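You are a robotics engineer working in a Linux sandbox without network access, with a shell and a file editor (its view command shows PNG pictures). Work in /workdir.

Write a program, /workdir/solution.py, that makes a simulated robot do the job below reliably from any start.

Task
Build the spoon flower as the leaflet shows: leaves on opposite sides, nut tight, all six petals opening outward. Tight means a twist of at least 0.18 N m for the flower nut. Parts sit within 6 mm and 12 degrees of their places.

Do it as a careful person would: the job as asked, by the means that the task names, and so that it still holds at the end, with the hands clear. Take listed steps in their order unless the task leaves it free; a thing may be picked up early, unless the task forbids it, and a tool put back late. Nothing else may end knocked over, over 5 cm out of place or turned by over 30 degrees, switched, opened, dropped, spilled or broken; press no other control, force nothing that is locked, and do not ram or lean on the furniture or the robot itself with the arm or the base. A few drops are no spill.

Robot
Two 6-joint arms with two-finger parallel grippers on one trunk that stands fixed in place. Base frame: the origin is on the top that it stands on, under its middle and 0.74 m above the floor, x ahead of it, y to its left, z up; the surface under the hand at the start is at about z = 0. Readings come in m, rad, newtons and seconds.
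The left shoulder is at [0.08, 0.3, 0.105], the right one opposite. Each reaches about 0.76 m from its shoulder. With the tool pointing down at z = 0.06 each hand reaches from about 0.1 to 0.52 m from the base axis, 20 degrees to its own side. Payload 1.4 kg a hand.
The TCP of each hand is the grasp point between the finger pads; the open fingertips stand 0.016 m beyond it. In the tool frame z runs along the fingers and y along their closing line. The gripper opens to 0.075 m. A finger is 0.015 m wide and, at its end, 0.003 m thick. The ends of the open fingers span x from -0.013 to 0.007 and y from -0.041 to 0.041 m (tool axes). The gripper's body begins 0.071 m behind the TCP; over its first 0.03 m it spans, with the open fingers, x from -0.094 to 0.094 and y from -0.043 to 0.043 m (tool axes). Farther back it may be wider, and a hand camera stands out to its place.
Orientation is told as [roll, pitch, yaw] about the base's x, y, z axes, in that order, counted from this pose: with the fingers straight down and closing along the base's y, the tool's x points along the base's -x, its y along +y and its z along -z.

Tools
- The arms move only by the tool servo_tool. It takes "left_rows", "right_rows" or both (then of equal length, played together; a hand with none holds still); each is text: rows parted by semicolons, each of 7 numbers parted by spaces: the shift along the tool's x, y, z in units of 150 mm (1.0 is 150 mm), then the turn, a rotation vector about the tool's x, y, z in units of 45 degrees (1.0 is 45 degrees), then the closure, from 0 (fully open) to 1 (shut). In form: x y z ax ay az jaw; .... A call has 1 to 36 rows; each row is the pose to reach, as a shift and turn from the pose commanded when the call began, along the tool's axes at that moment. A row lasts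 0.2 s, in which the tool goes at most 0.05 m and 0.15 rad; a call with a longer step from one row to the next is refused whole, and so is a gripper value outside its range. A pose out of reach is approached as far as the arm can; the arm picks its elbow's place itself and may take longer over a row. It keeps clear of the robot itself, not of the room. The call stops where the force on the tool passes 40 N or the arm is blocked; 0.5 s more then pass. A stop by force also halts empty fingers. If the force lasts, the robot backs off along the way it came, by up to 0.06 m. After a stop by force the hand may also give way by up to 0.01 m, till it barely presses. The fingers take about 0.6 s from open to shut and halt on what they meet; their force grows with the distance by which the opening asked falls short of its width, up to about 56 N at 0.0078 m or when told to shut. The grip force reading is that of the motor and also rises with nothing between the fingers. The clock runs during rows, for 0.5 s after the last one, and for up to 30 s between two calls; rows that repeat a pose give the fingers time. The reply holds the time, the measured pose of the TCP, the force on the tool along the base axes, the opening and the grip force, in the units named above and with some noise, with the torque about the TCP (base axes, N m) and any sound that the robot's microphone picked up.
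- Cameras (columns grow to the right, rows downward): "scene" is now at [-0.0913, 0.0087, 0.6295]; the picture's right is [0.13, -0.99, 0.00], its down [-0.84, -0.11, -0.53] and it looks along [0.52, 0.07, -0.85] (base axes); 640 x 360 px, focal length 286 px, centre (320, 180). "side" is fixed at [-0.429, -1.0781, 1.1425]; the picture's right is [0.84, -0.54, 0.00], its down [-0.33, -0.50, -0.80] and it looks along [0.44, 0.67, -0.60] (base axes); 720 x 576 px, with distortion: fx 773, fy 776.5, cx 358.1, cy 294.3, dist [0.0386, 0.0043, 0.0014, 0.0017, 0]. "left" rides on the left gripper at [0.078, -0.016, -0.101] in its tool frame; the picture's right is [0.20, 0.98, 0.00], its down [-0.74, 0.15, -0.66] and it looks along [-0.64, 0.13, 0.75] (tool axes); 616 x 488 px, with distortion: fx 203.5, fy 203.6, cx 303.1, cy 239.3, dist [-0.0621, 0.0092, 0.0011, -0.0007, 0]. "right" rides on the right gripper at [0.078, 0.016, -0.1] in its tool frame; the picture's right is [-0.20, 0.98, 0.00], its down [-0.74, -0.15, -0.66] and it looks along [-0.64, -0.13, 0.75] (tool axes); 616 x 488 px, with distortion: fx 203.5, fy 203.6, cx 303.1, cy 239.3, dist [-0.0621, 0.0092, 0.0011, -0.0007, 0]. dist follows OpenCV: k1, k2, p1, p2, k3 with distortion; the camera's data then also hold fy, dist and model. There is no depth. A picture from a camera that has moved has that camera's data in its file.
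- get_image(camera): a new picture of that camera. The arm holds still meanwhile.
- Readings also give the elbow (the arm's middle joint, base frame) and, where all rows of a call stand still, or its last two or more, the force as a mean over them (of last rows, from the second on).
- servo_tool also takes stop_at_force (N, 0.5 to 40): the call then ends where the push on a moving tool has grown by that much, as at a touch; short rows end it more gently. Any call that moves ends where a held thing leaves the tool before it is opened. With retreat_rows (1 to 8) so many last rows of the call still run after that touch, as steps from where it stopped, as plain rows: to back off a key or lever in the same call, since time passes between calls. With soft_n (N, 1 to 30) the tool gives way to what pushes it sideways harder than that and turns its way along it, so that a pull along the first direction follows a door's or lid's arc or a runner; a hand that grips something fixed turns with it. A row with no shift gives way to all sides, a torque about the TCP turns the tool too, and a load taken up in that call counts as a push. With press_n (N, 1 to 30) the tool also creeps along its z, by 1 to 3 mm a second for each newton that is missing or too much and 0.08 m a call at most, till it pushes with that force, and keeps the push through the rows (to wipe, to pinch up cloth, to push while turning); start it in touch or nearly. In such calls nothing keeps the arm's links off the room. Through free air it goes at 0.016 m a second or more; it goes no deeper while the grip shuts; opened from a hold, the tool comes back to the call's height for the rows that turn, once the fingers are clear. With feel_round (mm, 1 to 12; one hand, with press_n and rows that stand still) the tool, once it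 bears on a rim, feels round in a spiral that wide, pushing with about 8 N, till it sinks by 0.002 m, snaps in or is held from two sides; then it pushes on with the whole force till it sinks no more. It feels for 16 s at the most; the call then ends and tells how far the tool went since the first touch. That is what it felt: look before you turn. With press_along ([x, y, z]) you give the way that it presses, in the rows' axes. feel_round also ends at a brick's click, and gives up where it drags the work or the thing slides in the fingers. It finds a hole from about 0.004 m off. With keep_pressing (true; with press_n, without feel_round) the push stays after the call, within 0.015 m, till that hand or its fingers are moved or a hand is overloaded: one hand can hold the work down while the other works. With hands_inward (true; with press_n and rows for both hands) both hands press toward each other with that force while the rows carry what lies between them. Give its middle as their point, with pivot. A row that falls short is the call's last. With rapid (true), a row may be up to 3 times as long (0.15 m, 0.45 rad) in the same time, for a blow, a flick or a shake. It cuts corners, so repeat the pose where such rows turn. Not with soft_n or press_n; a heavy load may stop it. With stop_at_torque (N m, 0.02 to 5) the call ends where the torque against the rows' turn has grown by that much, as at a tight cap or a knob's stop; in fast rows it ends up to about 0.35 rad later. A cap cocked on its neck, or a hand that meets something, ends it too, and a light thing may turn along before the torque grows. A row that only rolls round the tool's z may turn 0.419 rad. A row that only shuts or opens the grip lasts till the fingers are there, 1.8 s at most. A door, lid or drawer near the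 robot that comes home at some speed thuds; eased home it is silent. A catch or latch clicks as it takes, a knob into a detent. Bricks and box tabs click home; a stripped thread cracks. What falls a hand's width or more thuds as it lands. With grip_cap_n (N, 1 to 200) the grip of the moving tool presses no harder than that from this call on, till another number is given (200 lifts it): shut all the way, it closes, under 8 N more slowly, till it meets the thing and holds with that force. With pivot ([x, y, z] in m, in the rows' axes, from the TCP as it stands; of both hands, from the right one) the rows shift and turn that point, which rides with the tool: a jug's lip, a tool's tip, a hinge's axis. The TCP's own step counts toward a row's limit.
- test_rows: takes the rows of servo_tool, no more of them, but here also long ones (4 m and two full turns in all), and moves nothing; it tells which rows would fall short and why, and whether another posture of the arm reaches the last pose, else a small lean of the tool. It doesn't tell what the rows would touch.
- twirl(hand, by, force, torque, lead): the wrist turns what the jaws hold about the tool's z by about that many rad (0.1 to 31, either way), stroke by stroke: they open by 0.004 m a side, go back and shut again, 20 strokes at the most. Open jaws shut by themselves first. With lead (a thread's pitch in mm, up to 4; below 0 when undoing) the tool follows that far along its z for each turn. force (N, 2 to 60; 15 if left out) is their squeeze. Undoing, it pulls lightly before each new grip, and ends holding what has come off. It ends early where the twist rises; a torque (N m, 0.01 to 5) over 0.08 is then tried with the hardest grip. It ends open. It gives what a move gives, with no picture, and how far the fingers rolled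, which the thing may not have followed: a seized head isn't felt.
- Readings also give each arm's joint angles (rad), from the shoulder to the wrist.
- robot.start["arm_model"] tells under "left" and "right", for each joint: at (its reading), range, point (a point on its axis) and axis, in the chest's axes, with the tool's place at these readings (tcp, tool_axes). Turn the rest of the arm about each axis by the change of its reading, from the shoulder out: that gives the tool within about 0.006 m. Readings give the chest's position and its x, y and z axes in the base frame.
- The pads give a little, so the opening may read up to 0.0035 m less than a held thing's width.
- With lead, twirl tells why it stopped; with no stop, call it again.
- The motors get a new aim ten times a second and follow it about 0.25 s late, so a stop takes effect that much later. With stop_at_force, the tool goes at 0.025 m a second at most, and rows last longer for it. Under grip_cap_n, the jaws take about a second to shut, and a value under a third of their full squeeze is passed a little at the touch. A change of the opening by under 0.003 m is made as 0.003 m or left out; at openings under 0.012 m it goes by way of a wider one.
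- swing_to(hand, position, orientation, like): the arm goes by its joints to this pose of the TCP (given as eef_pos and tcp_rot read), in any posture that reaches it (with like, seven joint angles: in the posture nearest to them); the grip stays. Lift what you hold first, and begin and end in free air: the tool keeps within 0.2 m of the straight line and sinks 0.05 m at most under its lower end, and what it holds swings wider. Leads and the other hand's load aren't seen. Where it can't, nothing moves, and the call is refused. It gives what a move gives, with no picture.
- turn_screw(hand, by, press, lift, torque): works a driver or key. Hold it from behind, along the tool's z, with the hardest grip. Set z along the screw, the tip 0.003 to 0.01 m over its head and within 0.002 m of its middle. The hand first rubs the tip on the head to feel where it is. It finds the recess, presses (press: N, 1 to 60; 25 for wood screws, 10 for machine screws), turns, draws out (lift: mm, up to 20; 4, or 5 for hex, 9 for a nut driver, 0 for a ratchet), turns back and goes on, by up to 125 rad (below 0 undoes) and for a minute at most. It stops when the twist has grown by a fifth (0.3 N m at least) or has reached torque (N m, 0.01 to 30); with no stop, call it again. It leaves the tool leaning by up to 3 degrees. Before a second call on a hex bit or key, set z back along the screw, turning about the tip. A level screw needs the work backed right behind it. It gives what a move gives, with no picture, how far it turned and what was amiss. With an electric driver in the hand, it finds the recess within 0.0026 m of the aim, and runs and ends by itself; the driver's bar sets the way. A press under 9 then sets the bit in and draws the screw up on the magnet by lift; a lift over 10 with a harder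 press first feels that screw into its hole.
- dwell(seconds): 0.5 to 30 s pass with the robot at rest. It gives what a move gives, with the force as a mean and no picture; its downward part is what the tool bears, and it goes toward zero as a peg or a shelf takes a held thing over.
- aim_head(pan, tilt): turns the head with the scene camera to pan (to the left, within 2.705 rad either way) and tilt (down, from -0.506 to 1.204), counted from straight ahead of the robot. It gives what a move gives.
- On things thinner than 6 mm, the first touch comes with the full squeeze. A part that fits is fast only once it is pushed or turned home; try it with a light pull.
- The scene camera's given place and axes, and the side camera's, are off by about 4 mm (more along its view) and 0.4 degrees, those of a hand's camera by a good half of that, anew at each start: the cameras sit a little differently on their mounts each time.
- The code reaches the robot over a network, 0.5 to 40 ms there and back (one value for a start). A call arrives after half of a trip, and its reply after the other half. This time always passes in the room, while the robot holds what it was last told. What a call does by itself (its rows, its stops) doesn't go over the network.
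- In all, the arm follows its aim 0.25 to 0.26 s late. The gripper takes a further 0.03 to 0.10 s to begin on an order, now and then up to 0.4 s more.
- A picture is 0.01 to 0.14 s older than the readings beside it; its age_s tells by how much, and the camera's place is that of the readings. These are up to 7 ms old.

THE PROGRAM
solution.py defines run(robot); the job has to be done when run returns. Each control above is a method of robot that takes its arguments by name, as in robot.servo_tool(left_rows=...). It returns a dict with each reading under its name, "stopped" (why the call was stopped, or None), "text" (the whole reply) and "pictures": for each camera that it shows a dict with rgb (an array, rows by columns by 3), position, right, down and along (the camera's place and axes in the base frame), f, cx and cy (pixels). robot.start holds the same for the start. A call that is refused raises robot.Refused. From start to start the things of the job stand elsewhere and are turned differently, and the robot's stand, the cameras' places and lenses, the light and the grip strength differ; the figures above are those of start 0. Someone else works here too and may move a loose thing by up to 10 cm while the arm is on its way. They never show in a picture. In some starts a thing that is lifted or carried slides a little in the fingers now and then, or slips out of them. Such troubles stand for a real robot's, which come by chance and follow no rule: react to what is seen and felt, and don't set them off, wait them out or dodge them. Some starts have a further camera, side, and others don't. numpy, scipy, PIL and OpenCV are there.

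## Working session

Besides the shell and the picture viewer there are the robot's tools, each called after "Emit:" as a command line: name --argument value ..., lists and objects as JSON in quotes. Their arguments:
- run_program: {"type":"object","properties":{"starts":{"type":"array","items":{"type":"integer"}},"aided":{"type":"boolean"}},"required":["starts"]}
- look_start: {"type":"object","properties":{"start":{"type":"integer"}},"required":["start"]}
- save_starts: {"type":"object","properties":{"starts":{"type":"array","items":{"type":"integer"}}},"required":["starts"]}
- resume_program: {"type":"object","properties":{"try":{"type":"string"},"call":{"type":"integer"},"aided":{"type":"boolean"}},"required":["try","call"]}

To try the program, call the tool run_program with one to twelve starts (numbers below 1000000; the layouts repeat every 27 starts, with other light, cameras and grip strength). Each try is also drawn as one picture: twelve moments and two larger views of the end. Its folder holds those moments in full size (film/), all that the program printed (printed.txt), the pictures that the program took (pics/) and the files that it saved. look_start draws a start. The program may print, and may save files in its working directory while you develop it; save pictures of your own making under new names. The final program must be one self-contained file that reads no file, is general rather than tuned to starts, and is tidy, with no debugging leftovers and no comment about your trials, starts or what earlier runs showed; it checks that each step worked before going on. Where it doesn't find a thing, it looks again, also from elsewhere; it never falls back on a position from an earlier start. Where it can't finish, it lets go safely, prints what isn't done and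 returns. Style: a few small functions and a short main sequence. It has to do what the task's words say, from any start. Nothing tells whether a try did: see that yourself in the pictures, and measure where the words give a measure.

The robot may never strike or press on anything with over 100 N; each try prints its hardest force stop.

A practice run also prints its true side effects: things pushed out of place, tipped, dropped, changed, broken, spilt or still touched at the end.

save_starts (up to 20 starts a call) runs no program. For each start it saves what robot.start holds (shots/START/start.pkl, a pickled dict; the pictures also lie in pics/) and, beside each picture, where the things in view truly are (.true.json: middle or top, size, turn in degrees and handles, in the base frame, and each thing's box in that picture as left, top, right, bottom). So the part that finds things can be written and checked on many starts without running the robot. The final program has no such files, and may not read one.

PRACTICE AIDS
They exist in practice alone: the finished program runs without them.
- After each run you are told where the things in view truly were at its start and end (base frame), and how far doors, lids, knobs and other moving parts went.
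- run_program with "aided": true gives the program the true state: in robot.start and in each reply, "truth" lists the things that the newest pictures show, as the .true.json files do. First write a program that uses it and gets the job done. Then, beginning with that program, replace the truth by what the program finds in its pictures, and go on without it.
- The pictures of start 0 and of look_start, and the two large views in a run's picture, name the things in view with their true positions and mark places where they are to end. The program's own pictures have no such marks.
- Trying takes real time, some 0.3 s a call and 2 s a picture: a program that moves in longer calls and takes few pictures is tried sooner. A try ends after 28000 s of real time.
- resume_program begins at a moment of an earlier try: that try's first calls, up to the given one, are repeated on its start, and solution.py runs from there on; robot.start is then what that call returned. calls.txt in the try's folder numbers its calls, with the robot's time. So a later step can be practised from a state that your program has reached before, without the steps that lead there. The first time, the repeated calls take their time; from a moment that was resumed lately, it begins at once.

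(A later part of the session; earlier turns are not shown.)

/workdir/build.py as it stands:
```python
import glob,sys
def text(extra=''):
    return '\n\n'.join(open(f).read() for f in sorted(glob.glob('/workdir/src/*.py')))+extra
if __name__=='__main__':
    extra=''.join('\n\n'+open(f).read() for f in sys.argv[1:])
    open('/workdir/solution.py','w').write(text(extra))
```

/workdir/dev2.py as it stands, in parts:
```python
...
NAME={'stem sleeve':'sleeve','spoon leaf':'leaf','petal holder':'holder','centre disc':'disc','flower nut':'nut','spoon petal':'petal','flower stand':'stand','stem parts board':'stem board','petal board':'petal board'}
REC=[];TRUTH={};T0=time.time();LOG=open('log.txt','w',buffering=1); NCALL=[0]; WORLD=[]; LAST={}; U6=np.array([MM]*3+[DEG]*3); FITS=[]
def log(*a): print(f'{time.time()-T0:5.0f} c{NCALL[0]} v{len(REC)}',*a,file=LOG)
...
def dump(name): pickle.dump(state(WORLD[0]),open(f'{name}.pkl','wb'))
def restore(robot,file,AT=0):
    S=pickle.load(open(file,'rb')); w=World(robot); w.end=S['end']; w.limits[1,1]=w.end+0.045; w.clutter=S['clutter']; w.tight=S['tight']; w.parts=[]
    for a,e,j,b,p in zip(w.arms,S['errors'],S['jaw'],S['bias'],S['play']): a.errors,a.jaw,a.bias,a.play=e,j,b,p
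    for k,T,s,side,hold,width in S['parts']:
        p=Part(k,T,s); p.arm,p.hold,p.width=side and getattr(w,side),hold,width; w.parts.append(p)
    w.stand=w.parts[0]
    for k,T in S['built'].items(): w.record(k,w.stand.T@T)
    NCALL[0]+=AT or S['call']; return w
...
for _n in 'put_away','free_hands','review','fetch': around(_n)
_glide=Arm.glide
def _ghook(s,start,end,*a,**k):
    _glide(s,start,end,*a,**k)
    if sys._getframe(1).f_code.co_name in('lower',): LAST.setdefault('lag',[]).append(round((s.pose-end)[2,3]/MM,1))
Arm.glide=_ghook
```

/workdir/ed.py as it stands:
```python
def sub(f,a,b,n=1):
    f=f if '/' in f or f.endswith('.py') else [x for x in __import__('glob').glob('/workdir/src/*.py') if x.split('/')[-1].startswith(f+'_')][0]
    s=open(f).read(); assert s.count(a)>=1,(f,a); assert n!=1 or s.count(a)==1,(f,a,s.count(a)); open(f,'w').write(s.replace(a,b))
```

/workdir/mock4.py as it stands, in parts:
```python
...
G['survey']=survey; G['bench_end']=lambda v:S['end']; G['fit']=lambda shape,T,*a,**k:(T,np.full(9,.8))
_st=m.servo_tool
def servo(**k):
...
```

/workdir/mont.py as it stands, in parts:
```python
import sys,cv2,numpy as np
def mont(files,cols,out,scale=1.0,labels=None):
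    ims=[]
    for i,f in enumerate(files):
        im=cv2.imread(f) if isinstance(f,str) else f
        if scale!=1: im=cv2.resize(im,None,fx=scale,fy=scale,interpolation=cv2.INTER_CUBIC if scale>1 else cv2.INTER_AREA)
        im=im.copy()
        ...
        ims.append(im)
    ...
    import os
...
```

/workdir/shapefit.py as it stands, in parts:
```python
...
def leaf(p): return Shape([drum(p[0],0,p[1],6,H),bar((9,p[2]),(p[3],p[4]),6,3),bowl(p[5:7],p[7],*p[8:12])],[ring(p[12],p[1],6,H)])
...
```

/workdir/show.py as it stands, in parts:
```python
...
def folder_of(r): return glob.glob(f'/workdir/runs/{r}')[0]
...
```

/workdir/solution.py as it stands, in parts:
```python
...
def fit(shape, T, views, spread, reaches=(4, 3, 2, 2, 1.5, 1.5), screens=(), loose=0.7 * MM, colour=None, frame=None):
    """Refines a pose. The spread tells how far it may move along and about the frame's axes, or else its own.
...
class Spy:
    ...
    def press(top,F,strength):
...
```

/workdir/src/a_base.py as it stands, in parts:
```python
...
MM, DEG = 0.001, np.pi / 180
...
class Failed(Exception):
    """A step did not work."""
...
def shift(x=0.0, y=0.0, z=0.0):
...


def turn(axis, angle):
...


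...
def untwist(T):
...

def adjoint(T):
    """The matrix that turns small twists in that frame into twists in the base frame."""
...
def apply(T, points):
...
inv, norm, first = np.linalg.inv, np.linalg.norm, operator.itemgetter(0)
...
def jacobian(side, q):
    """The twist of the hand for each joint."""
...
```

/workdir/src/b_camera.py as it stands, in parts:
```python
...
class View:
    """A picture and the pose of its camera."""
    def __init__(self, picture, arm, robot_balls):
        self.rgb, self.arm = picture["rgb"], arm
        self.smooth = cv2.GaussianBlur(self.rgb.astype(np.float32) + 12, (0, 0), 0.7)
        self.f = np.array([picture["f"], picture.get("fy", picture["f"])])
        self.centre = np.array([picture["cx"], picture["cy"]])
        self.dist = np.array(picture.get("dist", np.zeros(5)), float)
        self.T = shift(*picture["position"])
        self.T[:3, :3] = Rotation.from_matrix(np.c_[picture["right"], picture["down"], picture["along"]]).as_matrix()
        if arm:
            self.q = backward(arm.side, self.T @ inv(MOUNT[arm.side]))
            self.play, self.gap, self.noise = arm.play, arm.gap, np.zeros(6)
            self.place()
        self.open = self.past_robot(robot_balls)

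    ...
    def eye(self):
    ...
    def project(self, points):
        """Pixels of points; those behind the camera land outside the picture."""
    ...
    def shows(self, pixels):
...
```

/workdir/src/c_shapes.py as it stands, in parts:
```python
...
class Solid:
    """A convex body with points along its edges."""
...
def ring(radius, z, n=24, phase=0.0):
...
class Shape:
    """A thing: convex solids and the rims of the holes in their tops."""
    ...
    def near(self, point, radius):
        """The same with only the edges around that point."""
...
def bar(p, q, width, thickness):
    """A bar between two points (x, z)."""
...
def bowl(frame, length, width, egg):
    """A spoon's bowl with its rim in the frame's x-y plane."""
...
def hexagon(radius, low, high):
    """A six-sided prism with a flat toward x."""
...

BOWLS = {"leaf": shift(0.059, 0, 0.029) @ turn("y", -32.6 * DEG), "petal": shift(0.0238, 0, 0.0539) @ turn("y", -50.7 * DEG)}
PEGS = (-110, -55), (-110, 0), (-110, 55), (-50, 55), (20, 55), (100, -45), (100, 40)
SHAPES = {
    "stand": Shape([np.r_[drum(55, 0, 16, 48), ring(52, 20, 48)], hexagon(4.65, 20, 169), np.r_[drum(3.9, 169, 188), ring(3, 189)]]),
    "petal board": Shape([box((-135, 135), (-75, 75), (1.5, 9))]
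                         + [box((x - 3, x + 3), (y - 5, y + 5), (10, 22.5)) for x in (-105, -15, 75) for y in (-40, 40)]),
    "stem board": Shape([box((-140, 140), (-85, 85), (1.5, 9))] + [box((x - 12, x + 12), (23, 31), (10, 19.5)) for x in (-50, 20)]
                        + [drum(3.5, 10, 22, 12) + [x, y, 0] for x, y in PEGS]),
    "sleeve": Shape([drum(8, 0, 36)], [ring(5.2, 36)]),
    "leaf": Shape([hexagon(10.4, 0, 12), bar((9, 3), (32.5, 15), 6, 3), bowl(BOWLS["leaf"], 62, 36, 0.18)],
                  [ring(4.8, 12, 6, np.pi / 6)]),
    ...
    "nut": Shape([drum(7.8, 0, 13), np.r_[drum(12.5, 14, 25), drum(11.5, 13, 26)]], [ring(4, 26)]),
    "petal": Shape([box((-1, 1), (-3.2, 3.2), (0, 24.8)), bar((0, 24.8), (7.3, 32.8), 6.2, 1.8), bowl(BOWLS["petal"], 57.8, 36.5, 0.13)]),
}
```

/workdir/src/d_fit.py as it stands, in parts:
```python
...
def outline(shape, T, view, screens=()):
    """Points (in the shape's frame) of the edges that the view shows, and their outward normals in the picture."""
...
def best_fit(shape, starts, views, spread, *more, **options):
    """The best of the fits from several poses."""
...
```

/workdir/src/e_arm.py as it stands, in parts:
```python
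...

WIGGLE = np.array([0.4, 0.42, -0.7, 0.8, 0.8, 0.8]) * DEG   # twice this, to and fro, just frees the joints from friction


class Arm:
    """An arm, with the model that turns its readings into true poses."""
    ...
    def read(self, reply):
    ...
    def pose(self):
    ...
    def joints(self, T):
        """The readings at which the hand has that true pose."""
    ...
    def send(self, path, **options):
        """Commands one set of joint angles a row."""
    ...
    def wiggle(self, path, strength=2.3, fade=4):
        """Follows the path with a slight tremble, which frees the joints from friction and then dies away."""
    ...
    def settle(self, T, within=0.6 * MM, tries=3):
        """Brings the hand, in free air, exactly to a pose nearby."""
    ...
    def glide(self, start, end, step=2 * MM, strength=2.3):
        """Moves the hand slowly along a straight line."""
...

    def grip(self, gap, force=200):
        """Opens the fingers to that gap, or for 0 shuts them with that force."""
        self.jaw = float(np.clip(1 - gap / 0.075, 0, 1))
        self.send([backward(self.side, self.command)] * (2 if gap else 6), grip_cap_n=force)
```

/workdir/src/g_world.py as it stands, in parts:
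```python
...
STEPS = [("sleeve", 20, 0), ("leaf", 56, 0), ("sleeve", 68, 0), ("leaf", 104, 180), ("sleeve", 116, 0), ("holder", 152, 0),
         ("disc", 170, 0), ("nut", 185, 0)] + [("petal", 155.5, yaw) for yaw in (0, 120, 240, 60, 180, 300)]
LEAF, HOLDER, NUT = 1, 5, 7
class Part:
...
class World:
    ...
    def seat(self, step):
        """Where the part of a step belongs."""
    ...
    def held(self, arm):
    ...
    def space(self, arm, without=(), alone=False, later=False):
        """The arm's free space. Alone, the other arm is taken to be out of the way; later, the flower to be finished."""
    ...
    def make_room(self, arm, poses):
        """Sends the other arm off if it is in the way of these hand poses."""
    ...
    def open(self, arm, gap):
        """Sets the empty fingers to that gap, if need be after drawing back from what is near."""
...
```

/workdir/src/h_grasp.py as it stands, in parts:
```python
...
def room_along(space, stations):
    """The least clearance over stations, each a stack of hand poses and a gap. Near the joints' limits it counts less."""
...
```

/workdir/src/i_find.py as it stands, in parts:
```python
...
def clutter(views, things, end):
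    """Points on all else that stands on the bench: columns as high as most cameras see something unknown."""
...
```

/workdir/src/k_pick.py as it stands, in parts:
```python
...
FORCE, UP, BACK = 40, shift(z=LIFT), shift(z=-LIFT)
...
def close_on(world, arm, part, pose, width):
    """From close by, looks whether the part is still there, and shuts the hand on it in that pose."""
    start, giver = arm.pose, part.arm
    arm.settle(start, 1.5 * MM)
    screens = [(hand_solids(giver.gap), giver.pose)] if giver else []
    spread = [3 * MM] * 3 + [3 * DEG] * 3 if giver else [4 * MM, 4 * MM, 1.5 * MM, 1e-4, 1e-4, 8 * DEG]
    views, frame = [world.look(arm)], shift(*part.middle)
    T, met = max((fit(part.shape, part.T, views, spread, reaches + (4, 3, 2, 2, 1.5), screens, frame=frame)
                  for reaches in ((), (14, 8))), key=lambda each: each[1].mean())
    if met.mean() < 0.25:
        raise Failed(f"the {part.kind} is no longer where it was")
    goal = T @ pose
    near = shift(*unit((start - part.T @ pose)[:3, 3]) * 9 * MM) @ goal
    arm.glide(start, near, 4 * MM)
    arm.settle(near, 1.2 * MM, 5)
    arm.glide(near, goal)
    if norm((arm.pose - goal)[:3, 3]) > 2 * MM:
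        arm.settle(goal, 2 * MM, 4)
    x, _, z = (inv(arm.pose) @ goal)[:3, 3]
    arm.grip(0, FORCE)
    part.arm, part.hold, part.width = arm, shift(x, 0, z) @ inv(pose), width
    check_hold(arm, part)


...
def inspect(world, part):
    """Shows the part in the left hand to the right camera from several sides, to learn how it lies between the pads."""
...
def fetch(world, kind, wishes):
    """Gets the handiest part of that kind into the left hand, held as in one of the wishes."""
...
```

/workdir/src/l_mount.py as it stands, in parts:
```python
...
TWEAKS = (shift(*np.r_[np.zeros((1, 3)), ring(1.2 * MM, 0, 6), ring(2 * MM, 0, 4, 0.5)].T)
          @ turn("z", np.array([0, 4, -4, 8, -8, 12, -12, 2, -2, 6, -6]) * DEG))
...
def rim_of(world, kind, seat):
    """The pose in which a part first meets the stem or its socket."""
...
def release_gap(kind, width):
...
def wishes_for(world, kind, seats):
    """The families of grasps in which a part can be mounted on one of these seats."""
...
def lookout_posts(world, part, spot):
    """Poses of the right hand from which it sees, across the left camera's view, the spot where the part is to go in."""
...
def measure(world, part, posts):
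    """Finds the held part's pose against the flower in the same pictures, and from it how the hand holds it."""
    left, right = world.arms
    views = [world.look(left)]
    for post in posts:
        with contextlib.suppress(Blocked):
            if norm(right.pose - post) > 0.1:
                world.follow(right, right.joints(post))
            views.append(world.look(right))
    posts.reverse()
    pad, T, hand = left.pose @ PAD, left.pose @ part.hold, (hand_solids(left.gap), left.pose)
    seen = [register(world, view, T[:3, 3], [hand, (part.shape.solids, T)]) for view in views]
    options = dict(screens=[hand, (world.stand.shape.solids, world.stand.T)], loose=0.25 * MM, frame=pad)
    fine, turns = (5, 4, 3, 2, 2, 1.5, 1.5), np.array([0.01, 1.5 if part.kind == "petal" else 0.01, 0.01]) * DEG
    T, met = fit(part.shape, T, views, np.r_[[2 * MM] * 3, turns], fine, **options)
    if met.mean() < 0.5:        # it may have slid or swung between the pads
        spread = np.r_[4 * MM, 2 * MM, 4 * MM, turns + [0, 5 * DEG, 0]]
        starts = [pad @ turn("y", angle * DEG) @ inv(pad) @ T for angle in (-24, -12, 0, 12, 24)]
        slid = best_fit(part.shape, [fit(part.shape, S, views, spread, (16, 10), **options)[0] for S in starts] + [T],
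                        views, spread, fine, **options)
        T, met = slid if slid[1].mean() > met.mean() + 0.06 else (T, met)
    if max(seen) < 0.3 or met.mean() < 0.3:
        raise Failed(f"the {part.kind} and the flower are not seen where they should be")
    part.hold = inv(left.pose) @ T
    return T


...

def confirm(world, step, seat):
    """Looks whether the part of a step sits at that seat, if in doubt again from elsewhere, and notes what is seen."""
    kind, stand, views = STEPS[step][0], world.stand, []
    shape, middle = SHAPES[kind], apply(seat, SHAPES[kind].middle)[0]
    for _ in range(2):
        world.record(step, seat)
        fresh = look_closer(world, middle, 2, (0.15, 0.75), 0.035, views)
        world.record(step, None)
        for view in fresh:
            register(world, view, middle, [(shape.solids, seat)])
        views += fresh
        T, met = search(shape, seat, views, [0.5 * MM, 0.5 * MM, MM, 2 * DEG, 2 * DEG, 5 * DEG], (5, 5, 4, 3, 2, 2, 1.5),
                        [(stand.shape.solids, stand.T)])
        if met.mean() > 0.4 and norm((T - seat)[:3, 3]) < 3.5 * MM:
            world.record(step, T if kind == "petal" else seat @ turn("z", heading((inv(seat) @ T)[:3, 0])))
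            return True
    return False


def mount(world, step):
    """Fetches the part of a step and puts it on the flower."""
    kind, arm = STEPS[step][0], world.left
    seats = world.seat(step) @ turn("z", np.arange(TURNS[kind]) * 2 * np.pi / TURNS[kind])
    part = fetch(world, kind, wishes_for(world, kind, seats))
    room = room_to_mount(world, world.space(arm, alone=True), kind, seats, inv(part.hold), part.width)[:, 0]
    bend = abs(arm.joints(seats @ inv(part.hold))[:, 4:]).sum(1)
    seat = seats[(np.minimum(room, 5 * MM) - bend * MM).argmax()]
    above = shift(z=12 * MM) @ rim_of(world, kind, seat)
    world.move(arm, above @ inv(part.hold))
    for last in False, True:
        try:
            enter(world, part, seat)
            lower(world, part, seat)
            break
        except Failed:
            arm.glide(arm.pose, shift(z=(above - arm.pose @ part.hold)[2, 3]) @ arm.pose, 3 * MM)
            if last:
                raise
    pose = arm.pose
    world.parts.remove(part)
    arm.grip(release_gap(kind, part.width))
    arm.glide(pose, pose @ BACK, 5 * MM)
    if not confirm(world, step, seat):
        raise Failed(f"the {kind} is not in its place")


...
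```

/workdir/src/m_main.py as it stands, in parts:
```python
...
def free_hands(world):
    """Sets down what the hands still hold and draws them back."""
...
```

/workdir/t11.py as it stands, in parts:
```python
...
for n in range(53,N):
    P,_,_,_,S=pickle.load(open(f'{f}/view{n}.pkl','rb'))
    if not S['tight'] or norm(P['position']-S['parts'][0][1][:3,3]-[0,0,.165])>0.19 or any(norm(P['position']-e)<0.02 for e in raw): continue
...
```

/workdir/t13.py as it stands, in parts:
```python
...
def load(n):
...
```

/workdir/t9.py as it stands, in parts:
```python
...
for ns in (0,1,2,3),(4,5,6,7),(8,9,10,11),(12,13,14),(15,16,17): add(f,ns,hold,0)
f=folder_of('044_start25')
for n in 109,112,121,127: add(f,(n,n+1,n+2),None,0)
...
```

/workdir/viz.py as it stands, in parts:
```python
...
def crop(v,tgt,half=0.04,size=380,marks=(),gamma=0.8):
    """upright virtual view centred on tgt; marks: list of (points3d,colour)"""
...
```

```bash
cd /workdir; cat > t15.py <<'E'
"""refit the leaf's shape (mounted leaves from many sides)"""
from show import *
U=np.repeat([MM,DEG],3); f=folder_of('044_start25'); raw=[]; sets=[]; G={1:[],3:[]}
W=restore(f+'/mount8.pkl')
for n in list(range(17,62))+list(range(62,160,3)):
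    p,a,b,e,S=pickle.load(open(f'{f}/view{n}.pkl','rb'))
    if any(norm(p['position']-e)<0.03 for e in raw): continue
    raw.append(np.array(p['position'])); arm=getattr(W,a[0]); arm.play,arm.gap=a[1:]; v=View(dict(p,rgb=cv2.imdecode(p['rgb'],1)),arm,b)
    for k in G:
        c=apply(W.stand.T@W.built[k],[[0.05,0,0.02],[0,0,0.006]])
        if v.shows(v.project(c)).all() and norm(v.eye-c[0])<0.22: G[k].append(v)
for k in G:
    scr=[(SHAPES[STEPS[j][0]].solids,W.stand.T@T) for j,T in W.built.items() if j!=k and j<6]; print(k,len(G[k]),flush=True)
    sets.append([G[k][:9],W.stand.T@W.built[k]@turn('y',3*DEG),scr])
Solid.skin=lambda s,*a:s.points
def make(p):
    R,h,z0,nx,nz,nw,nt,bx,bz,ang,L,Wd,egg,D=p
    x,y,_=ring(1,0,36).T; rim=np.c_[x*L/2,y*Wd/2*(1-egg*x),0*x]
    B=apply(shift(bx,0,bz)@turn('y',-ang*DEG),np.vstack([rim*k-[0,0,D*(1-k**2.2)] for k in(1,0.85,0.6,0.25)]))
    return Shape([hexagon(R,0,h),bar((9,z0),(nx,nz),nw,nt),B])
p=np.array([10.4,12,3,32.5,15,6,3,59,29,32.6,62,36,.18,8.3]); step=np.array([.3,.3,.6,.8,.6,.4,.4,.5,.5,.8,.7,.5,.03,.6])
def score(p,keep=False):
    sh=make(p); tot=[]
    for s in sets:
        T,met=fit(sh,s[1],s[0],np.array([1,1,1,3,3,3])*U,(5,4,3,2,2,1.5,1.5) if keep else (2,1.5),s[2],loose=0.8*MM); tot.append(met.mean())
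        if keep: s[1]=T
    return np.mean(tot)
for it in range(7):
    score(p,True); best=score(p); print(it,round(best,4),p.round(2).tolist(),[(untwist(inv(W.stand.T@W.built[k])@s[1])/U).round(1).tolist() for k,s in zip(G,sets)],flush=True)
    sh=make(p); mont([crop(v,apply(s[1],[.04,0,.02])[0],0.06,400,[(apply(s[1],outline(sh,s[1],v,s[2])[0]),(0,0,255))]) for s in sets for v in s[0][:6]],4,'v/leaf.png',1)
    for i in range(len(p)):
        a,b=[score(p+d*step*np.eye(len(p))[i]) for d in(-1,1)]; c=a+b-2*best
        d=np.clip((a-b)/(2*c),-1,1) if c<0 else np.sign(b-a); q=p+d*step*np.eye(len(p))[i]; s=score(q)
        if s>best: p,best=q,s
E
OMP_NUM_THREADS=1 nohup timeout 500 python3 -u t15.py > /tmp/leaf.txt 2>&1 &
sleep 150; cat /tmp/leaf.txt
```

```text
1 6
3 14
0 0.3246 [10.4, 12.0, 3.0, 32.5, 15.0, 6.0, 3.0, 59.0, 29.0, 32.6, 62.0, 36.0, 0.18, 8.3] [[0.5, -0.6, 0.8, -0.2, 2.7, -0.2], [0.1, 0.2, 0.7, -0.3, 2.1, 0.6]]
1 0.3976 [10.4, 12.3, 3.0, 32.5, 15.0, 6.0, 3.0, 59.0, 29.5, 32.45, 62.7, 36.0, 0.16, 7.7] [[1.0, -0.7, 1.1, -1.1, 1.3, -1.3], [-0.0, 0.2, 1.2, -1.2, 2.2, 0.5]]
2 0.4295 [10.4, 12.06, 3.6, 33.05, 14.4, 6.05, 2.79, 59.0, 29.97, 33.25, 62.7, 35.95, 0.16, 7.55] [[0.7, -0.6, 1.1, -0.6, 0.6, -1.6], [-0.3, 0.2, 1.4, -1.5, 2.8, 0.3]]
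3 0.4703 [10.46, 11.76, 3.6, 33.05, 14.04, 6.05, 2.39, 58.5, 30.47, 32.45, 63.4, 35.52, 0.16, 7.86] [[0.2, -0.5, 1.2, 0.3, 0.8, -1.4], [-0.3, 0.2, 1.6, -1.4, 3.4, 0.4]]
4 0.4632 [10.46, 11.76, 3.6, 33.45, 14.04, 6.05, 2.39, 58.5, 30.68, 33.15, 63.65, 35.54, 0.16, 7.86] [[-0.1, -0.5, 1.3, 0.4, 1.2, -1.4], [-0.3, 0.1, 1.7, -1.4, 3.9, 0.4]]
5 0.4778 [10.54, 11.57, 3.41, 33.75, 13.62, 5.9, 1.99, 58.5, 31.15, 33.15, 63.89, 35.54, 0.16, 7.86] [[-0.2, -0.5, 1.6, 0.2, 1.8, -1.5], [-0.5, 0.1, 1.8, -1.5, 4.4, 0.5]]
6 0.4789 [10.54, 11.57, 4.01, 33.75, 13.62, 5.9, 1.59, 58.5, 31.46, 33.95, 64.24, 35.73, 0.16, 7.86] [[-0.4, -0.5, 1.8, 0.5, 2.3, -1.4], [-0.7, 0.1, 1.9, -1.5, 4.9, 0.5]]
```

View /workdir/v/leaf.png

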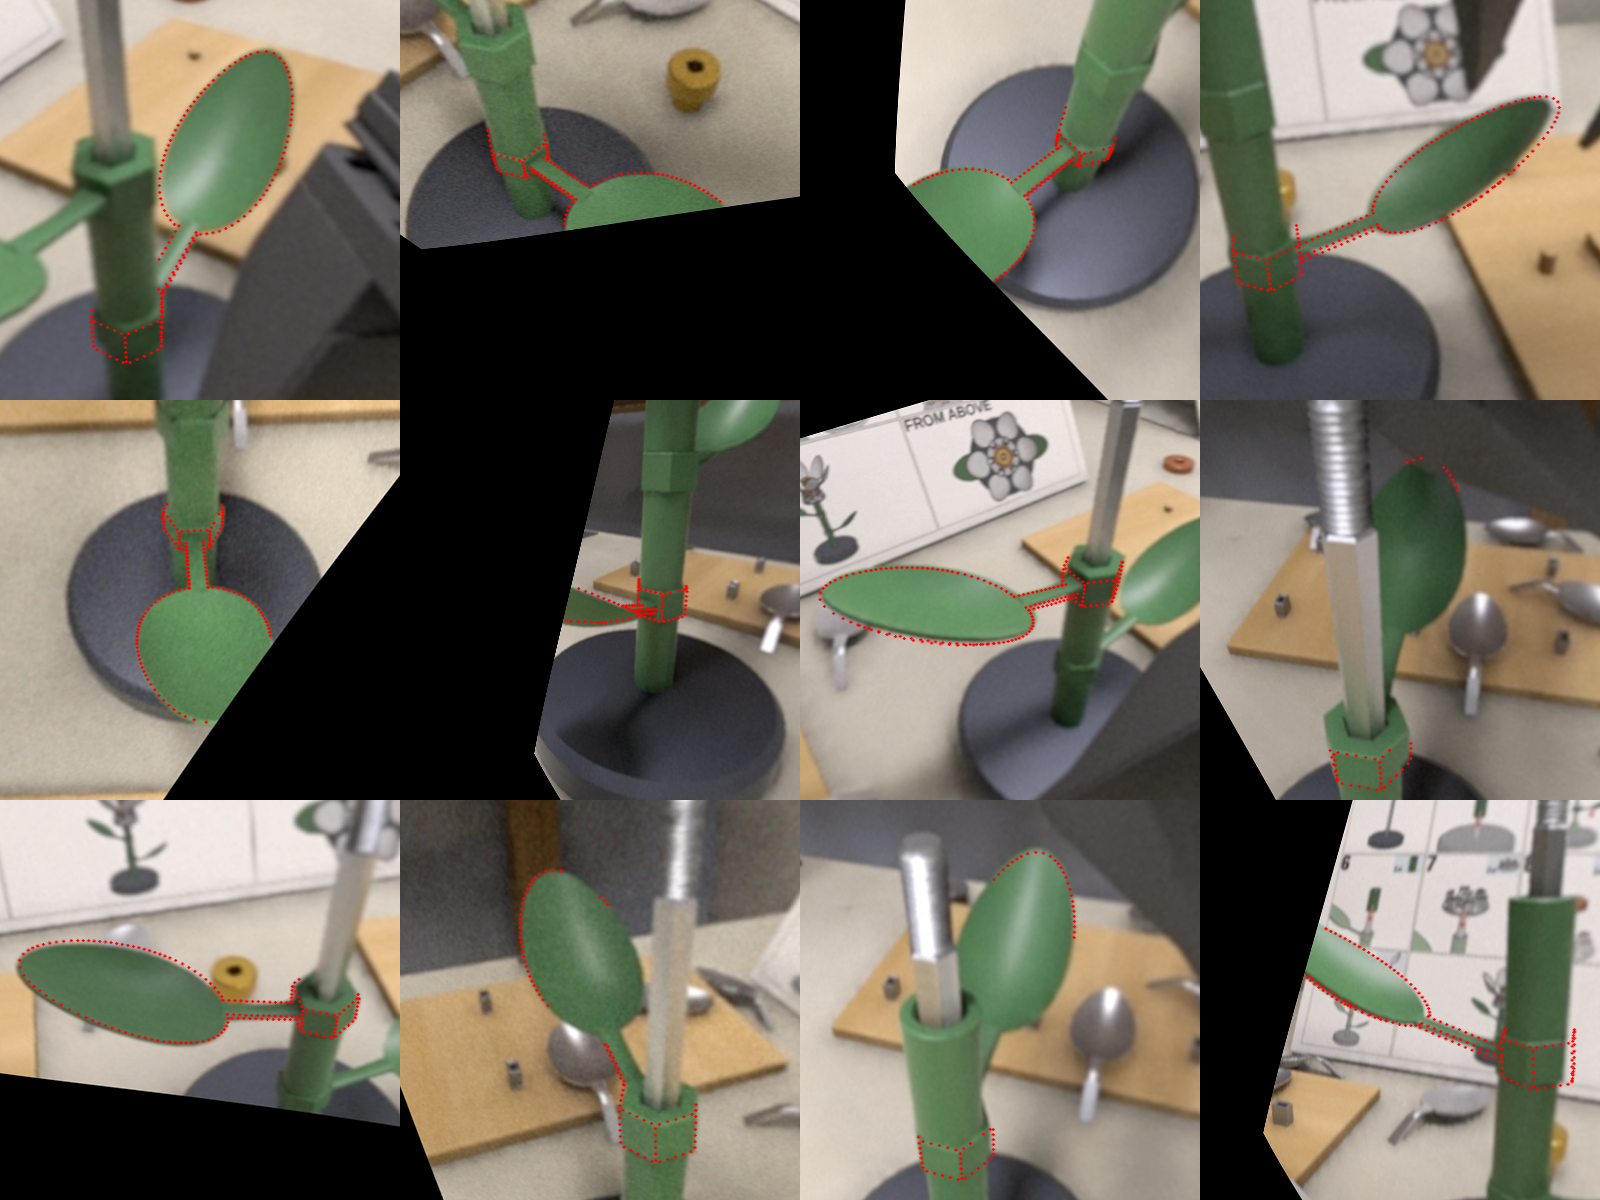

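```bash
cd /workdir; python3 - <<'E'
from ed import *
sub('c','{"leaf": shift(0.059, 0, 0.029) @ turn("y", -32.6 * DEG)','{"leaf": shift(0.0593, 0, 0.0293) @ turn("y", -32 * DEG)')
sub('c','bar((9, 3), (32.5, 15), 6, 3), bowl(BOWLS["leaf"], 62, 36, 0.18)','bar((9, 3.8), (33.5, 12.8), 6, 2), bowl(BOWLS["leaf"], 63.5, 35.7, 0.16)')
sub('c','bowl(BOWLS["petal"], 57.8, 36.5, 0.13)','bowl(BOWLS["petal"], 57.7, 36.7, 0.14)')
sub('g','("petal", 155.5, yaw)','("petal", 156.8, yaw)')
sub('e','''just frees the joints from friction
''','''just frees the joints from friction
STIFFNESS = np.array([80, 80, 80, 10, 10, 10])              # of the joints, in N m per rad
''')
sub('e','''    def grip(self''','''    def press(self, T, point, force):
        """With the hand in that pose, pushes a point of it straight down for a moment.
        A command that merely lay lower would push it sideways as well."""
        q = self.joints(T)
        give = (adjoint(shift(*-point)) @ jacobian(self.side, q))[2] / STIFFNESS
        self.wiggle(q - np.outer(force * np.minimum(np.arange(1, 10) / 4, 1), give))
        self.send([self.q])

    def grip(self''')
s=open('src/l_mount.py').read(); a=s.index('    fine, turns = (5, 4'); b=s.index('def confirm')
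s=s[:a]+'''    fine, turns = (5, 4, 3, 2, 2, 1.5, 1.5), np.array([0.01, 2 if part.kind == "petal" else 0.01, 0.01]) * DEG
    T, met = fit(part.shape, T, views, np.r_[[2 * MM] * 3, turns], fine, **options)
    if met.mean() < 0.55:       # it may have slid or swung between the pads
        spread = np.r_[4 * MM, 2 * MM, 4 * MM, turns + [0, 4 * DEG, 0]]
        starts = [pad @ turn("y", angle * DEG) @ inv(pad) @ T for angle in (-24, -13, -6, 0, 6, 13, 24)]
        slid = best_fit(part.shape, starts, views, spread, (12, 7) + fine, **options)
        T, met = slid if slid[1].mean() > met.mean() + 0.04 else (T, met)
    if max(seen) < 0.3 or met.mean() < 0.3:
        raise Failed(f"the {part.kind} and the flower are not seen where they should be")
    if part.kind == "petal":    # what counts is where its tang is
        T = fit(part.shape.near(0, 22 * MM), T, views, [MM] * 3 + [1e-4] * 3, fine[-4:], options["screens"], 0.1 * MM)[0]
    part.hold = inv(left.pose) @ T
    return T


def enter(world, part, seat):
    """Lines the held part up over the stem or its socket, by sight, and starts it in."""
    def hand(height):
        return shift(z=height * MM) @ aim @ inv(part.hold)

    arm = world.left
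    aim = rim = rim_of(world, part.kind, seat)
    arm.settle(hand(10))
    posts = lookout_posts(world, part, rim[:3, 3] + [0, 0, 5 * MM])
    measure(world, part, posts)
    for offset in np.r_[np.zeros((2, 3)), ring(1.3 * MM, 0, 4), ring(2 * MM, 0, 4, np.pi / 4)]:
        aim = rim @ shift(*offset)
        for _ in range(4):
            arm.settle(hand(4), 0.4 * MM, 4)
            if norm((measure(world, part, posts) - aim)[:2, 3]) < 0.8 * MM:
                break
        arm.glide(hand(4), hand(-1.5), 1.1 * MM)
        arm.press(hand(-1.5), aim[:3, 3], 1.5)
        x, y, z = (measure(world, part, posts) - rim)[:3, 3]
        if z < -2.3 * MM and np.hypot(x, y) < 2.5 * MM:
            return
        arm.glide(arm.pose, shift(z=6 * MM - z) @ arm.pose, 3 * MM)
    raise Failed(f"the {part.kind} does not go in")


def lower(world, part, seat):
    """Takes the started part down as far as the hand has room. Where it catches, it is pressed, then shifted and twisted."""
    def hand(height):
        return shift(z=height) @ way[count - 1] @ tweak @ inv(part.hold)

    def left():
        return (arm.pose - hand(0))[2, 3]

    arm, gap = world.left, release_gap(part.kind, part.width)
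    way = shift(z=np.arange((arm.pose @ part.hold - seat)[2, 3].clip(0), -1.5 * MM, -0.5 * MM)) @ seat
    poses = way @ inv(part.hold)
    room = room_along(world.space(arm, alone=True), [(poses, gap), (poses @ BACK, gap)])
    count = max(1, np.logical_and.accumulate((room > 2 * MM) | (way[:, 2, 3] > 0.145)).sum())
    world.make_room(arm, np.r_[poses[:count], poses[:count] @ BACK])
    for number, tweak in enumerate(TWEAKS):
        if number:
            arm.glide(arm.pose, hand(left() + 3 * MM), 2 * MM)
        before = np.inf
        while 2.5 * MM < left() < before - 1.5 * MM:
            before = left()
            arm.glide(hand(before), hand(max(before - 7 * MM, 0)), 1.5 * MM)
            if left() > max(before - 3 * MM, 2.5 * MM):
                arm.press(hand(left() - MM), (arm.pose @ part.hold)[:3, 3], 2)
        if left() < 4.5 * MM:
            return
    raise Failed(f"the {part.kind} sticks")


'''+s[b:]
open('src/l_mount.py','w').write(s)
sub('l','''    part = fetch(world, kind, wishes_for(world, kind, seats))
''','''    part = fetch(world, kind, wishes_for(world, kind, seats))
    if kind == "petal":
        inspect(world, part)
''')
sub('k','''    arm.grip(0, FORCE)
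    part.arm''','''    arm.grip(0, 200 if part.kind == "petal" else FORCE)
    part.arm''')
sub('dev2.py','''_glide=Arm.glide
def _ghook(s,start,end,*a,**k):
    _glide(s,start,end,*a,**k)
    if sys._getframe(1).f_code.co_name in('lower',): LAST.setdefault('lag',[]).append(round((s.pose-end)[2,3]/MM,1))
Arm.glide=_ghook''','''_glide,_press=Arm.glide,Arm.press
def _ghook(s,start,end,*a,**k):
    _glide(s,start,end,*a,**k)
    if sys._getframe(1).f_code.co_name in('lower',): LAST.setdefault('lag',[]).append(round((s.pose-end)[2,3]/MM,1))
def _phook(s,T,point,force):
    _press(s,T,point,force); log('     press',force,((s.pose-T)[:3,3]/MM).round(1))
Arm.glide,Arm.press=_ghook,_phook
def add_missing(w,kind,file):
    """dev: add parts that the survey missed from the truth"""
    S=pickle.load(open(file,'rb')); st=[t for t in S['truth'] if t['name']=='flower stand'][0]; off=(w.stand.T[:3,3]-st['centre'])*[1,1,0]+[0,0,1.5*MM]; known=[apply(T,SHAPES[k].middle)[0] for k,T,*_ in S['parts'] if k==kind]
    for t in S['truth']:
        if NAME.get(t['name'])==kind and all(norm(k-t['centre'])>0.015 for k in known):
            known.append(np.array(t['centre'])); w.parts.append(Part(kind,shift(*(t['centre']+off))@turn('z',t['yaw']*DEG)@turn('y',t['tilt']*DEG)@shift(*-SHAPES[kind].middle))); log('added',t['centre'])
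            w.clutter=w.clutter[cKDTree(apply(w.parts[-1].T,SHAPES[kind].skin)[:,:2]).query(w.clutter[:,:2])[0]>0.015]''')
E
cat > x1.py <<'E'
def run(robot):
    world=restore(robot,'/workdir/runs/045_start25/ready.pkl',986); arm=world.left; part=world.held(arm); seat=world.seat(8); add_missing(world,'petal','/workdir/runs/041_start25/survey0.pkl')
    try:
        arm.grip(0,200); enter(world,part,seat); lower(world,part,seat); pose=arm.pose; world.parts.remove(part); arm.grip(release_gap('petal',part.width)); arm.glide(pose,pose@BACK,5*MM); confirm(world,8,seat)
        for step in range(9,14): mount(world,step)
        free_hands(world)
    except Failed as e: print('Trouble',e)
    dump('end'); print(round(time.time()-T0),len(REC))
E
python3 build.py dev2.py x1.py; mkdir -p /tmp/m; cd /tmp/m; python3 /workdir/build.py /workdir/dev2.py; OMP_NUM_THREADS=1 timeout 100 python3 /workdir/mock4.py 039_start17 2>&1 | tail -5; tail -5 log.txt | cut -c1-200; cd /workdir; python3 build.py dev2.py x1.py
```

```text
Trouble: the sleeve does not go in.
second survey
calls 137 sim 327.9999999999998 real 14.332133293151855
   12 c206 v84    measure [] off [ 1.42 -1.38  3.99  0.01 -0.    0.  ] hold [-0.  0.  0. -0. -0. -0.] true-seen [   7.03 -198.2  -183.49] yaw -141.0/50 tilt 0/0.0
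   12 c209 v84      press 1.5 [-3.2  2.8 -8. ]
   12 c211 v86    measure [] off [ 1.57  4.01 -9.68  1.93 -0.04 -0.02] hold [ 0. -0. -0. -0. -0.  0.] true-seen [  10.61 -201.38 -169.8 ] yaw -141.0/50 tilt 0/1.9
   12 c212 v86 FAILED in enter the sleeve does not go in ['enter'] [] []
   12 c213 v86   put left [ 105.83 -166.36    0.  ]
```

```bash
cd /workdir; python3 - <<'E'
from ed import *
sub('l','np.hypot(x, y) < 2.5 * MM','np.hypot(x, y) < 3 * MM')
sub('mock4.py',"_st=m.servo_tool","G['Arm'].press=lambda s,T,p,f:s.send([s.joints(G['shift'](z=-0.004)@T)]*3)\n_st=m.servo_tool")
E
cd /tmp/m; python3 /workdir/build.py /workdir/dev2.py; OMP_NUM_THREADS=1 timeout 250 python3 /workdir/mock4.py 039_start17 2>&1 | tail -5; grep -c . log.txt; tail -3 log.txt | cut -c1-200; cd /workdir; python3 build.py dev2.py x1.py
```

```text
The flower is built.
calls 920 sim 2363.1000000000076 real 204.11602234840393
230
  201 c1105 v194   confirm 11 True [] [0. 0. 0. 0. 0. 0.] true-seen [ -95.     86.54 -192.41] yaw 157.0/-90 tilt 58/0.0
  203 c1114 v196    closer [(194, 'l', 0.13), (195, 'r', 0.13)] 1
  204 c1114 v196   confirm 12 True [] [-0. -0.  0.  0.  0.  0.] true-seen [  21.03   78.23 -188.41] yaw -95.0/30 tilt 67/0.0
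```

Emit:
resume_program --try "045_start25" --call 987 --aided true

```text
start 25: the program crashed; ended at 2791 s after 120 calls; force stops 0; side effects: sf tube2 is still touched; sf petal3 is still touched; sf nut is still touched; sf petal5 is still touched; picture: runs/049_start25/film.png
truly, at the start (base frame, m): stem sleeve middle [0.086, 0.112, 0.018], turned 22.0 degrees; stem sleeve middle [0.141, 0.072, 0.018], turned -142.0 degrees; stem sleeve middle [0.304, -0.023, 0.028], turned 31.0 degrees; spoon leaf middle [0.197, 0.145, 0.012], turned 96.0 degrees; spoon leaf middle [0.434, -0.151, 0.022], turned 9.0 degrees; petal holder middle [0.315, -0.252, 0.009], turned -32.0 degrees; centre disc middle [0.519, -0.215, 0.004], turned -156.0 degrees; spoon petal middle [0.496, 0.159, 0.003], turned -26.0 degrees; spoon petal middle [0.246, 0.361, 0.007], turned 100.0 degrees; spoon petal middle [0.519, 0.287, 0.004], turned 118.0 degrees; spoon petal middle [0.389, 0.23, 0.011], turned 91.0 degrees; spoon petal middle [0.431, 0.383, 0.003], turned 166.0 degrees; spoon petal middle [0.452, 0.284, 0.013], turned -15.0 degrees; flower nut middle [0.462, 0.095, 0.013], turned -166.0 degrees; spool nut middle [0.38, -0.4, 0.098], turned -90.0 degrees; petal board middle [0.37, 0.28, 0.012], turned -90.0 degrees
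truly, at the end (base frame, m): stem sleeve middle [0.36, 0.095, 0.038], turned 9.0 degrees; stem sleeve middle [0.36, 0.095, 0.086], turned -57.0 degrees; stem sleeve middle [0.36, 0.094, 0.134], turned 70.0 degrees; spoon leaf middle [0.361, 0.133, 0.127], turned 89.0 degrees; spoon leaf middle [0.36, 0.056, 0.079], turned -90.0 degrees; petal holder middle [0.36, 0.094, 0.161], turned 25.0 degrees; centre disc middle [0.36, 0.094, 0.174], turned 97.0 degrees; spoon petal middle [0.496, 0.159, 0.003], turned -26.0 degrees; spoon petal middle [0.246, 0.361, 0.007], turned 100.0 degrees; spoon petal middle [0.519, 0.287, 0.004], turned 118.0 degrees; spoon petal middle [0.398, 0.064, 0.233], turned -42.0 degrees; spoon petal middle [0.431, 0.383, 0.003], turned 166.0 degrees; spoon petal middle [0.319, 0.076, 0.192], turned -155.0 degrees; flower nut middle [0.36, 0.094, 0.191], turned 80.0 degrees; flower stand middle [0.36, 0.094, 0.095], turned -90.0 degrees; stem parts board middle [0.363, -0.072, 0.011], turned -92.0 degrees
Traceback (most recent call last):
  File "solution.py", line 1969, in run
    for step in range(9,14): mount(world,step)
                             ~~~~~^^^^^^^^^^^^
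  File "solution.py", line 1895, in h
    try: r=g(*a,**k)
           ~^^^^^^^^
  File "solution.py", line 1750, in mount
    enter(world, part, seat)
    ~~~~~^^^^^^^^^^^^^^^^^^^
  File "solution.py", line 1895, in h
    try: r=g(*a,**k)
           ~^^^^^^^^
  File "solution.py", line 1677, in enter
    arm.settle(hand(4), 0.4 * MM, 4)
    ~~~~~~~~~~^^^^^^^^^^^^^^^^^^^^^^
  File "solution.py", line 612, in settle
    self.wiggle(self.steps([q], 0.3), 3.1, 10)
    ~~~~~~~~~~~^^^^^^^^^^^^^^^^^^^^^^^^^^^^^^^
  File "solution.py", line 605, in wiggle
    self.send(path - self.bias + np.outer(sizes * (-1) ** np.arange(len(sizes)), size), rapid=True)
    ~~~~~~~~~^^^^^^^^^^^^^^^^^^^^^^^^^^^^^^^^^^^^^^^^^^^^^^^^^^^^^^^^^^^^^^^^^^^^^^^^^^^^^^^^^^^^^^
  File "solution.py", line 583, in send
    self.resume()
    ~~~~~~~~~~~^^
  File "solution.py", line 549, in resume
    self.read(self.robot.swing_to(hand=self.side, position=self.command[:3, 3].tolist(), orientation=angles.tolist()))
              ~~~~~~~~~~~~~~~~~~~^^^^^^^^^^^^^^^^^^^^^^^^^^^^^^^^^^^^^^^^^^^^^^^^^^^^^^^^^^^^^^^^^^^^^^^^^^^^^^^^^^^^
  File "solution.py", line 1871, in g
    NCALL[0]+=1; r=f(**a); LAST[k]=r
                   ~^^^^^
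Refused: it found no way there; nothing moved
```

```bash
cd /workdir; grep -v closer runs/049*/log.txt | sed 's/true-seen.*\] yaw/yaw/' | cut -c1-185
```

```text
    3 c988 v0 added [0.496, 0.159, 0.003]
    3 c988 v0 added [0.246, 0.361, 0.007]
    3 c988 v0 added [0.519, 0.287, 0.004]
    4 c989 v0   enter [-53.58 -20.95 109.23  40.29 -12.71  36.9 ]
   17 c1001 v3    measure [30 36 34 55 41 31 32 58] off [ 0.11  0.11  8.2  -0.65  0.02  0.26] hold [-0.1 -0.7  1.8  0.   0.7 -0. ] yaw -156.0/-155 tilt 1/0.7
   29 c1010 v6    measure [28 35 34 53 39 37 29 56] off [ 0.22  0.24  4.03 -0.15 -0.01  0.04] hold [ 0.2  0.4  0.3 -0.   0.3  0. ] yaw -157.0/-156 tilt 0/0.2
   33 c1013 v6      press 1.5 [-0.6  0.3 -3.5]
   46 c1021 v9    measure [41 55 38 54 35 55 56 58] off [ 0.76 -0.52 -4.89  0.21 -0.27 -0.44] hold [ 0.2  0.2 -0.5 -0.  -1.   0. ] yaw -157.0/-156 tilt 0/0.3
   49 c1023 v9   lowered [ 0.38 -0.51 -0.13 -0.07  0.05  0.01] [0.3 1. ]
   60 c1033 v11   confirm 8 True [55 54 56 57 55 56 55 54] [ 0.75  0.09 -0.2   0.43  3.68  0.1 ] yaw -156.0/-156 tilt 4/0.0
   60 c1033 v11 MOUNT 9 petal
   61 c1033 v11   take left petal [387.58 231.52  10.86] tilt 2 rel 44 merit 7.0
   72 c1047 v12    closed [65 65] gap 34.3 moved [-0.08 -0.38 -0.16  0.2   0.01 -0.62] miss [-0.    0.    1.58]
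   95 c1067 v16   inspect [58 58 57 57 55 55 55 53 57] hold [ 1.1 -0.5 -1.1  2.8  1.5  0.7] yaw -34.0/-36 tilt 71/71.6 22
   99 c1069 v16   enter [-34.6   -0.31  86.14  46.77   0.37   1.71]
  118 c1079 v19    measure [19 23 26 29 28 30 32 39] off [-15.77  -1.23  29.93  -1.22  21.86   0.35] hold [ 0.7  1.2 -2.   0.  23.5  0. ] yaw -34.0/-36 tilt 28/21.9
  135 c1087 v22 FAILED in measure the petal and the flower are not seen where they should be ['measure'] [19 21 21 20 25 24 23 28] []
  137 c1088 v22   enter [-35.05 -18.07 121.06   7.37  -0.81   3.  ]
  150 c1096 v25    measure [26 25 26 25 24 22 31 53] off [-23.06   0.15  18.95  -0.97  25.85   0.67] hold [ 2.2  1.1 -2.7  0.  25.3 -0. ] yaw -35.0/-35 tilt 33/25.9
  168 c1104 v28    measure [29 26 28 29 25 27 38 25] off [-22.51   0.87  19.26  -1.09  25.19   0.89] hold [-0.6  1.7 -2.2  0.  24.8  0. ] yaw -37.0/-35 tilt 34/25.2
  172 c1105 v28 STOP servo_tool None {'left_contact_force': [-1.8, 0.9, 5.5], 'left_wrist_torque': [0.17, 0.54, -0.05], 'left_finger_force': 56.5, 'left hand out of reach, approached as
```

```bash
cd /workdir; OMP_NUM_THREADS=1 python3 show.py 049_start25 12 27 0.07 4; grep "STOP" runs/049*/log.txt | cut -c1-900; for n in 12 13 16 17 19 22 25; do python3 - $n <<'E'
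import pickle,sys
S=pickle.load(open(f'/workdir/runs/049_start25/view{sys.argv[1]}.pkl','rb'))[4]; print(sys.argv[1],S['gap'],[ (t['centre'],t['yaw'],t['tilt']) for t in S['truth'] if t['name']=='spoon petal' and t['centre'][2]>0.03])
E
done
```

```text
  172 c1105 v28 STOP servo_tool None {'left_contact_force': [-1.8, 0.9, 5.5], 'left_wrist_torque': [0.17, 0.54, -0.05], 'left_finger_force': 56.5, 'left hand out of reach, approached as far as the arm can': 'row 10 (row 10: joint 4 at its end (1 is at the shoulder); short by 0.029 m and 0.14 rad)', 'right_contact_force': [-4.4, -3.1, -2.0], 'right_wrist_torque': [0.03, -0.04, 0.03], 'right_finger_force': 0.0} [array([-35.35, -21.59, 147.79, -40.99,  -0.98,   3.99]), array([ 31.46,  27.6 ,  84.22,  22.64, -41.22,  31.1 ])]
12 [0.0343, 0.0182] [([0.241, -0.131, 0.075], -34.0, 71), ([0.32, 0.077, 0.193], -156.0, 4)]
13 [0.0343, 0.0182] [([0.241, -0.131, 0.075], -34.0, 71), ([0.32, 0.077, 0.193], -156.0, 4)]
16 [0.0343, 0.0182] [([0.392, 0.071, 0.229], -34.0, 27), ([0.32, 0.077, 0.193], -156.0, 4)]
17 [0.0343, 0.0182] [([0.392, 0.072, 0.228], -34.0, 28), ([0.32, 0.077, 0.193], -156.0, 4)]
19 [0.0343, 0.0182] [([0.389, 0.075, 0.217], -34.0, 32), ([0.32, 0.077, 0.193], -156.0, 4)]
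22 [0.0343, 0.0182] [([0.39, 0.075, 0.217], -35.0, 33), ([0.32, 0.077, 0.193], -156.0, 4)]
25 [0.0343, 0.0182] [([0.389, 0.074, 0.217], -37.0, 34), ([0.32, 0.076, 0.193], -155.0, 4)]
```

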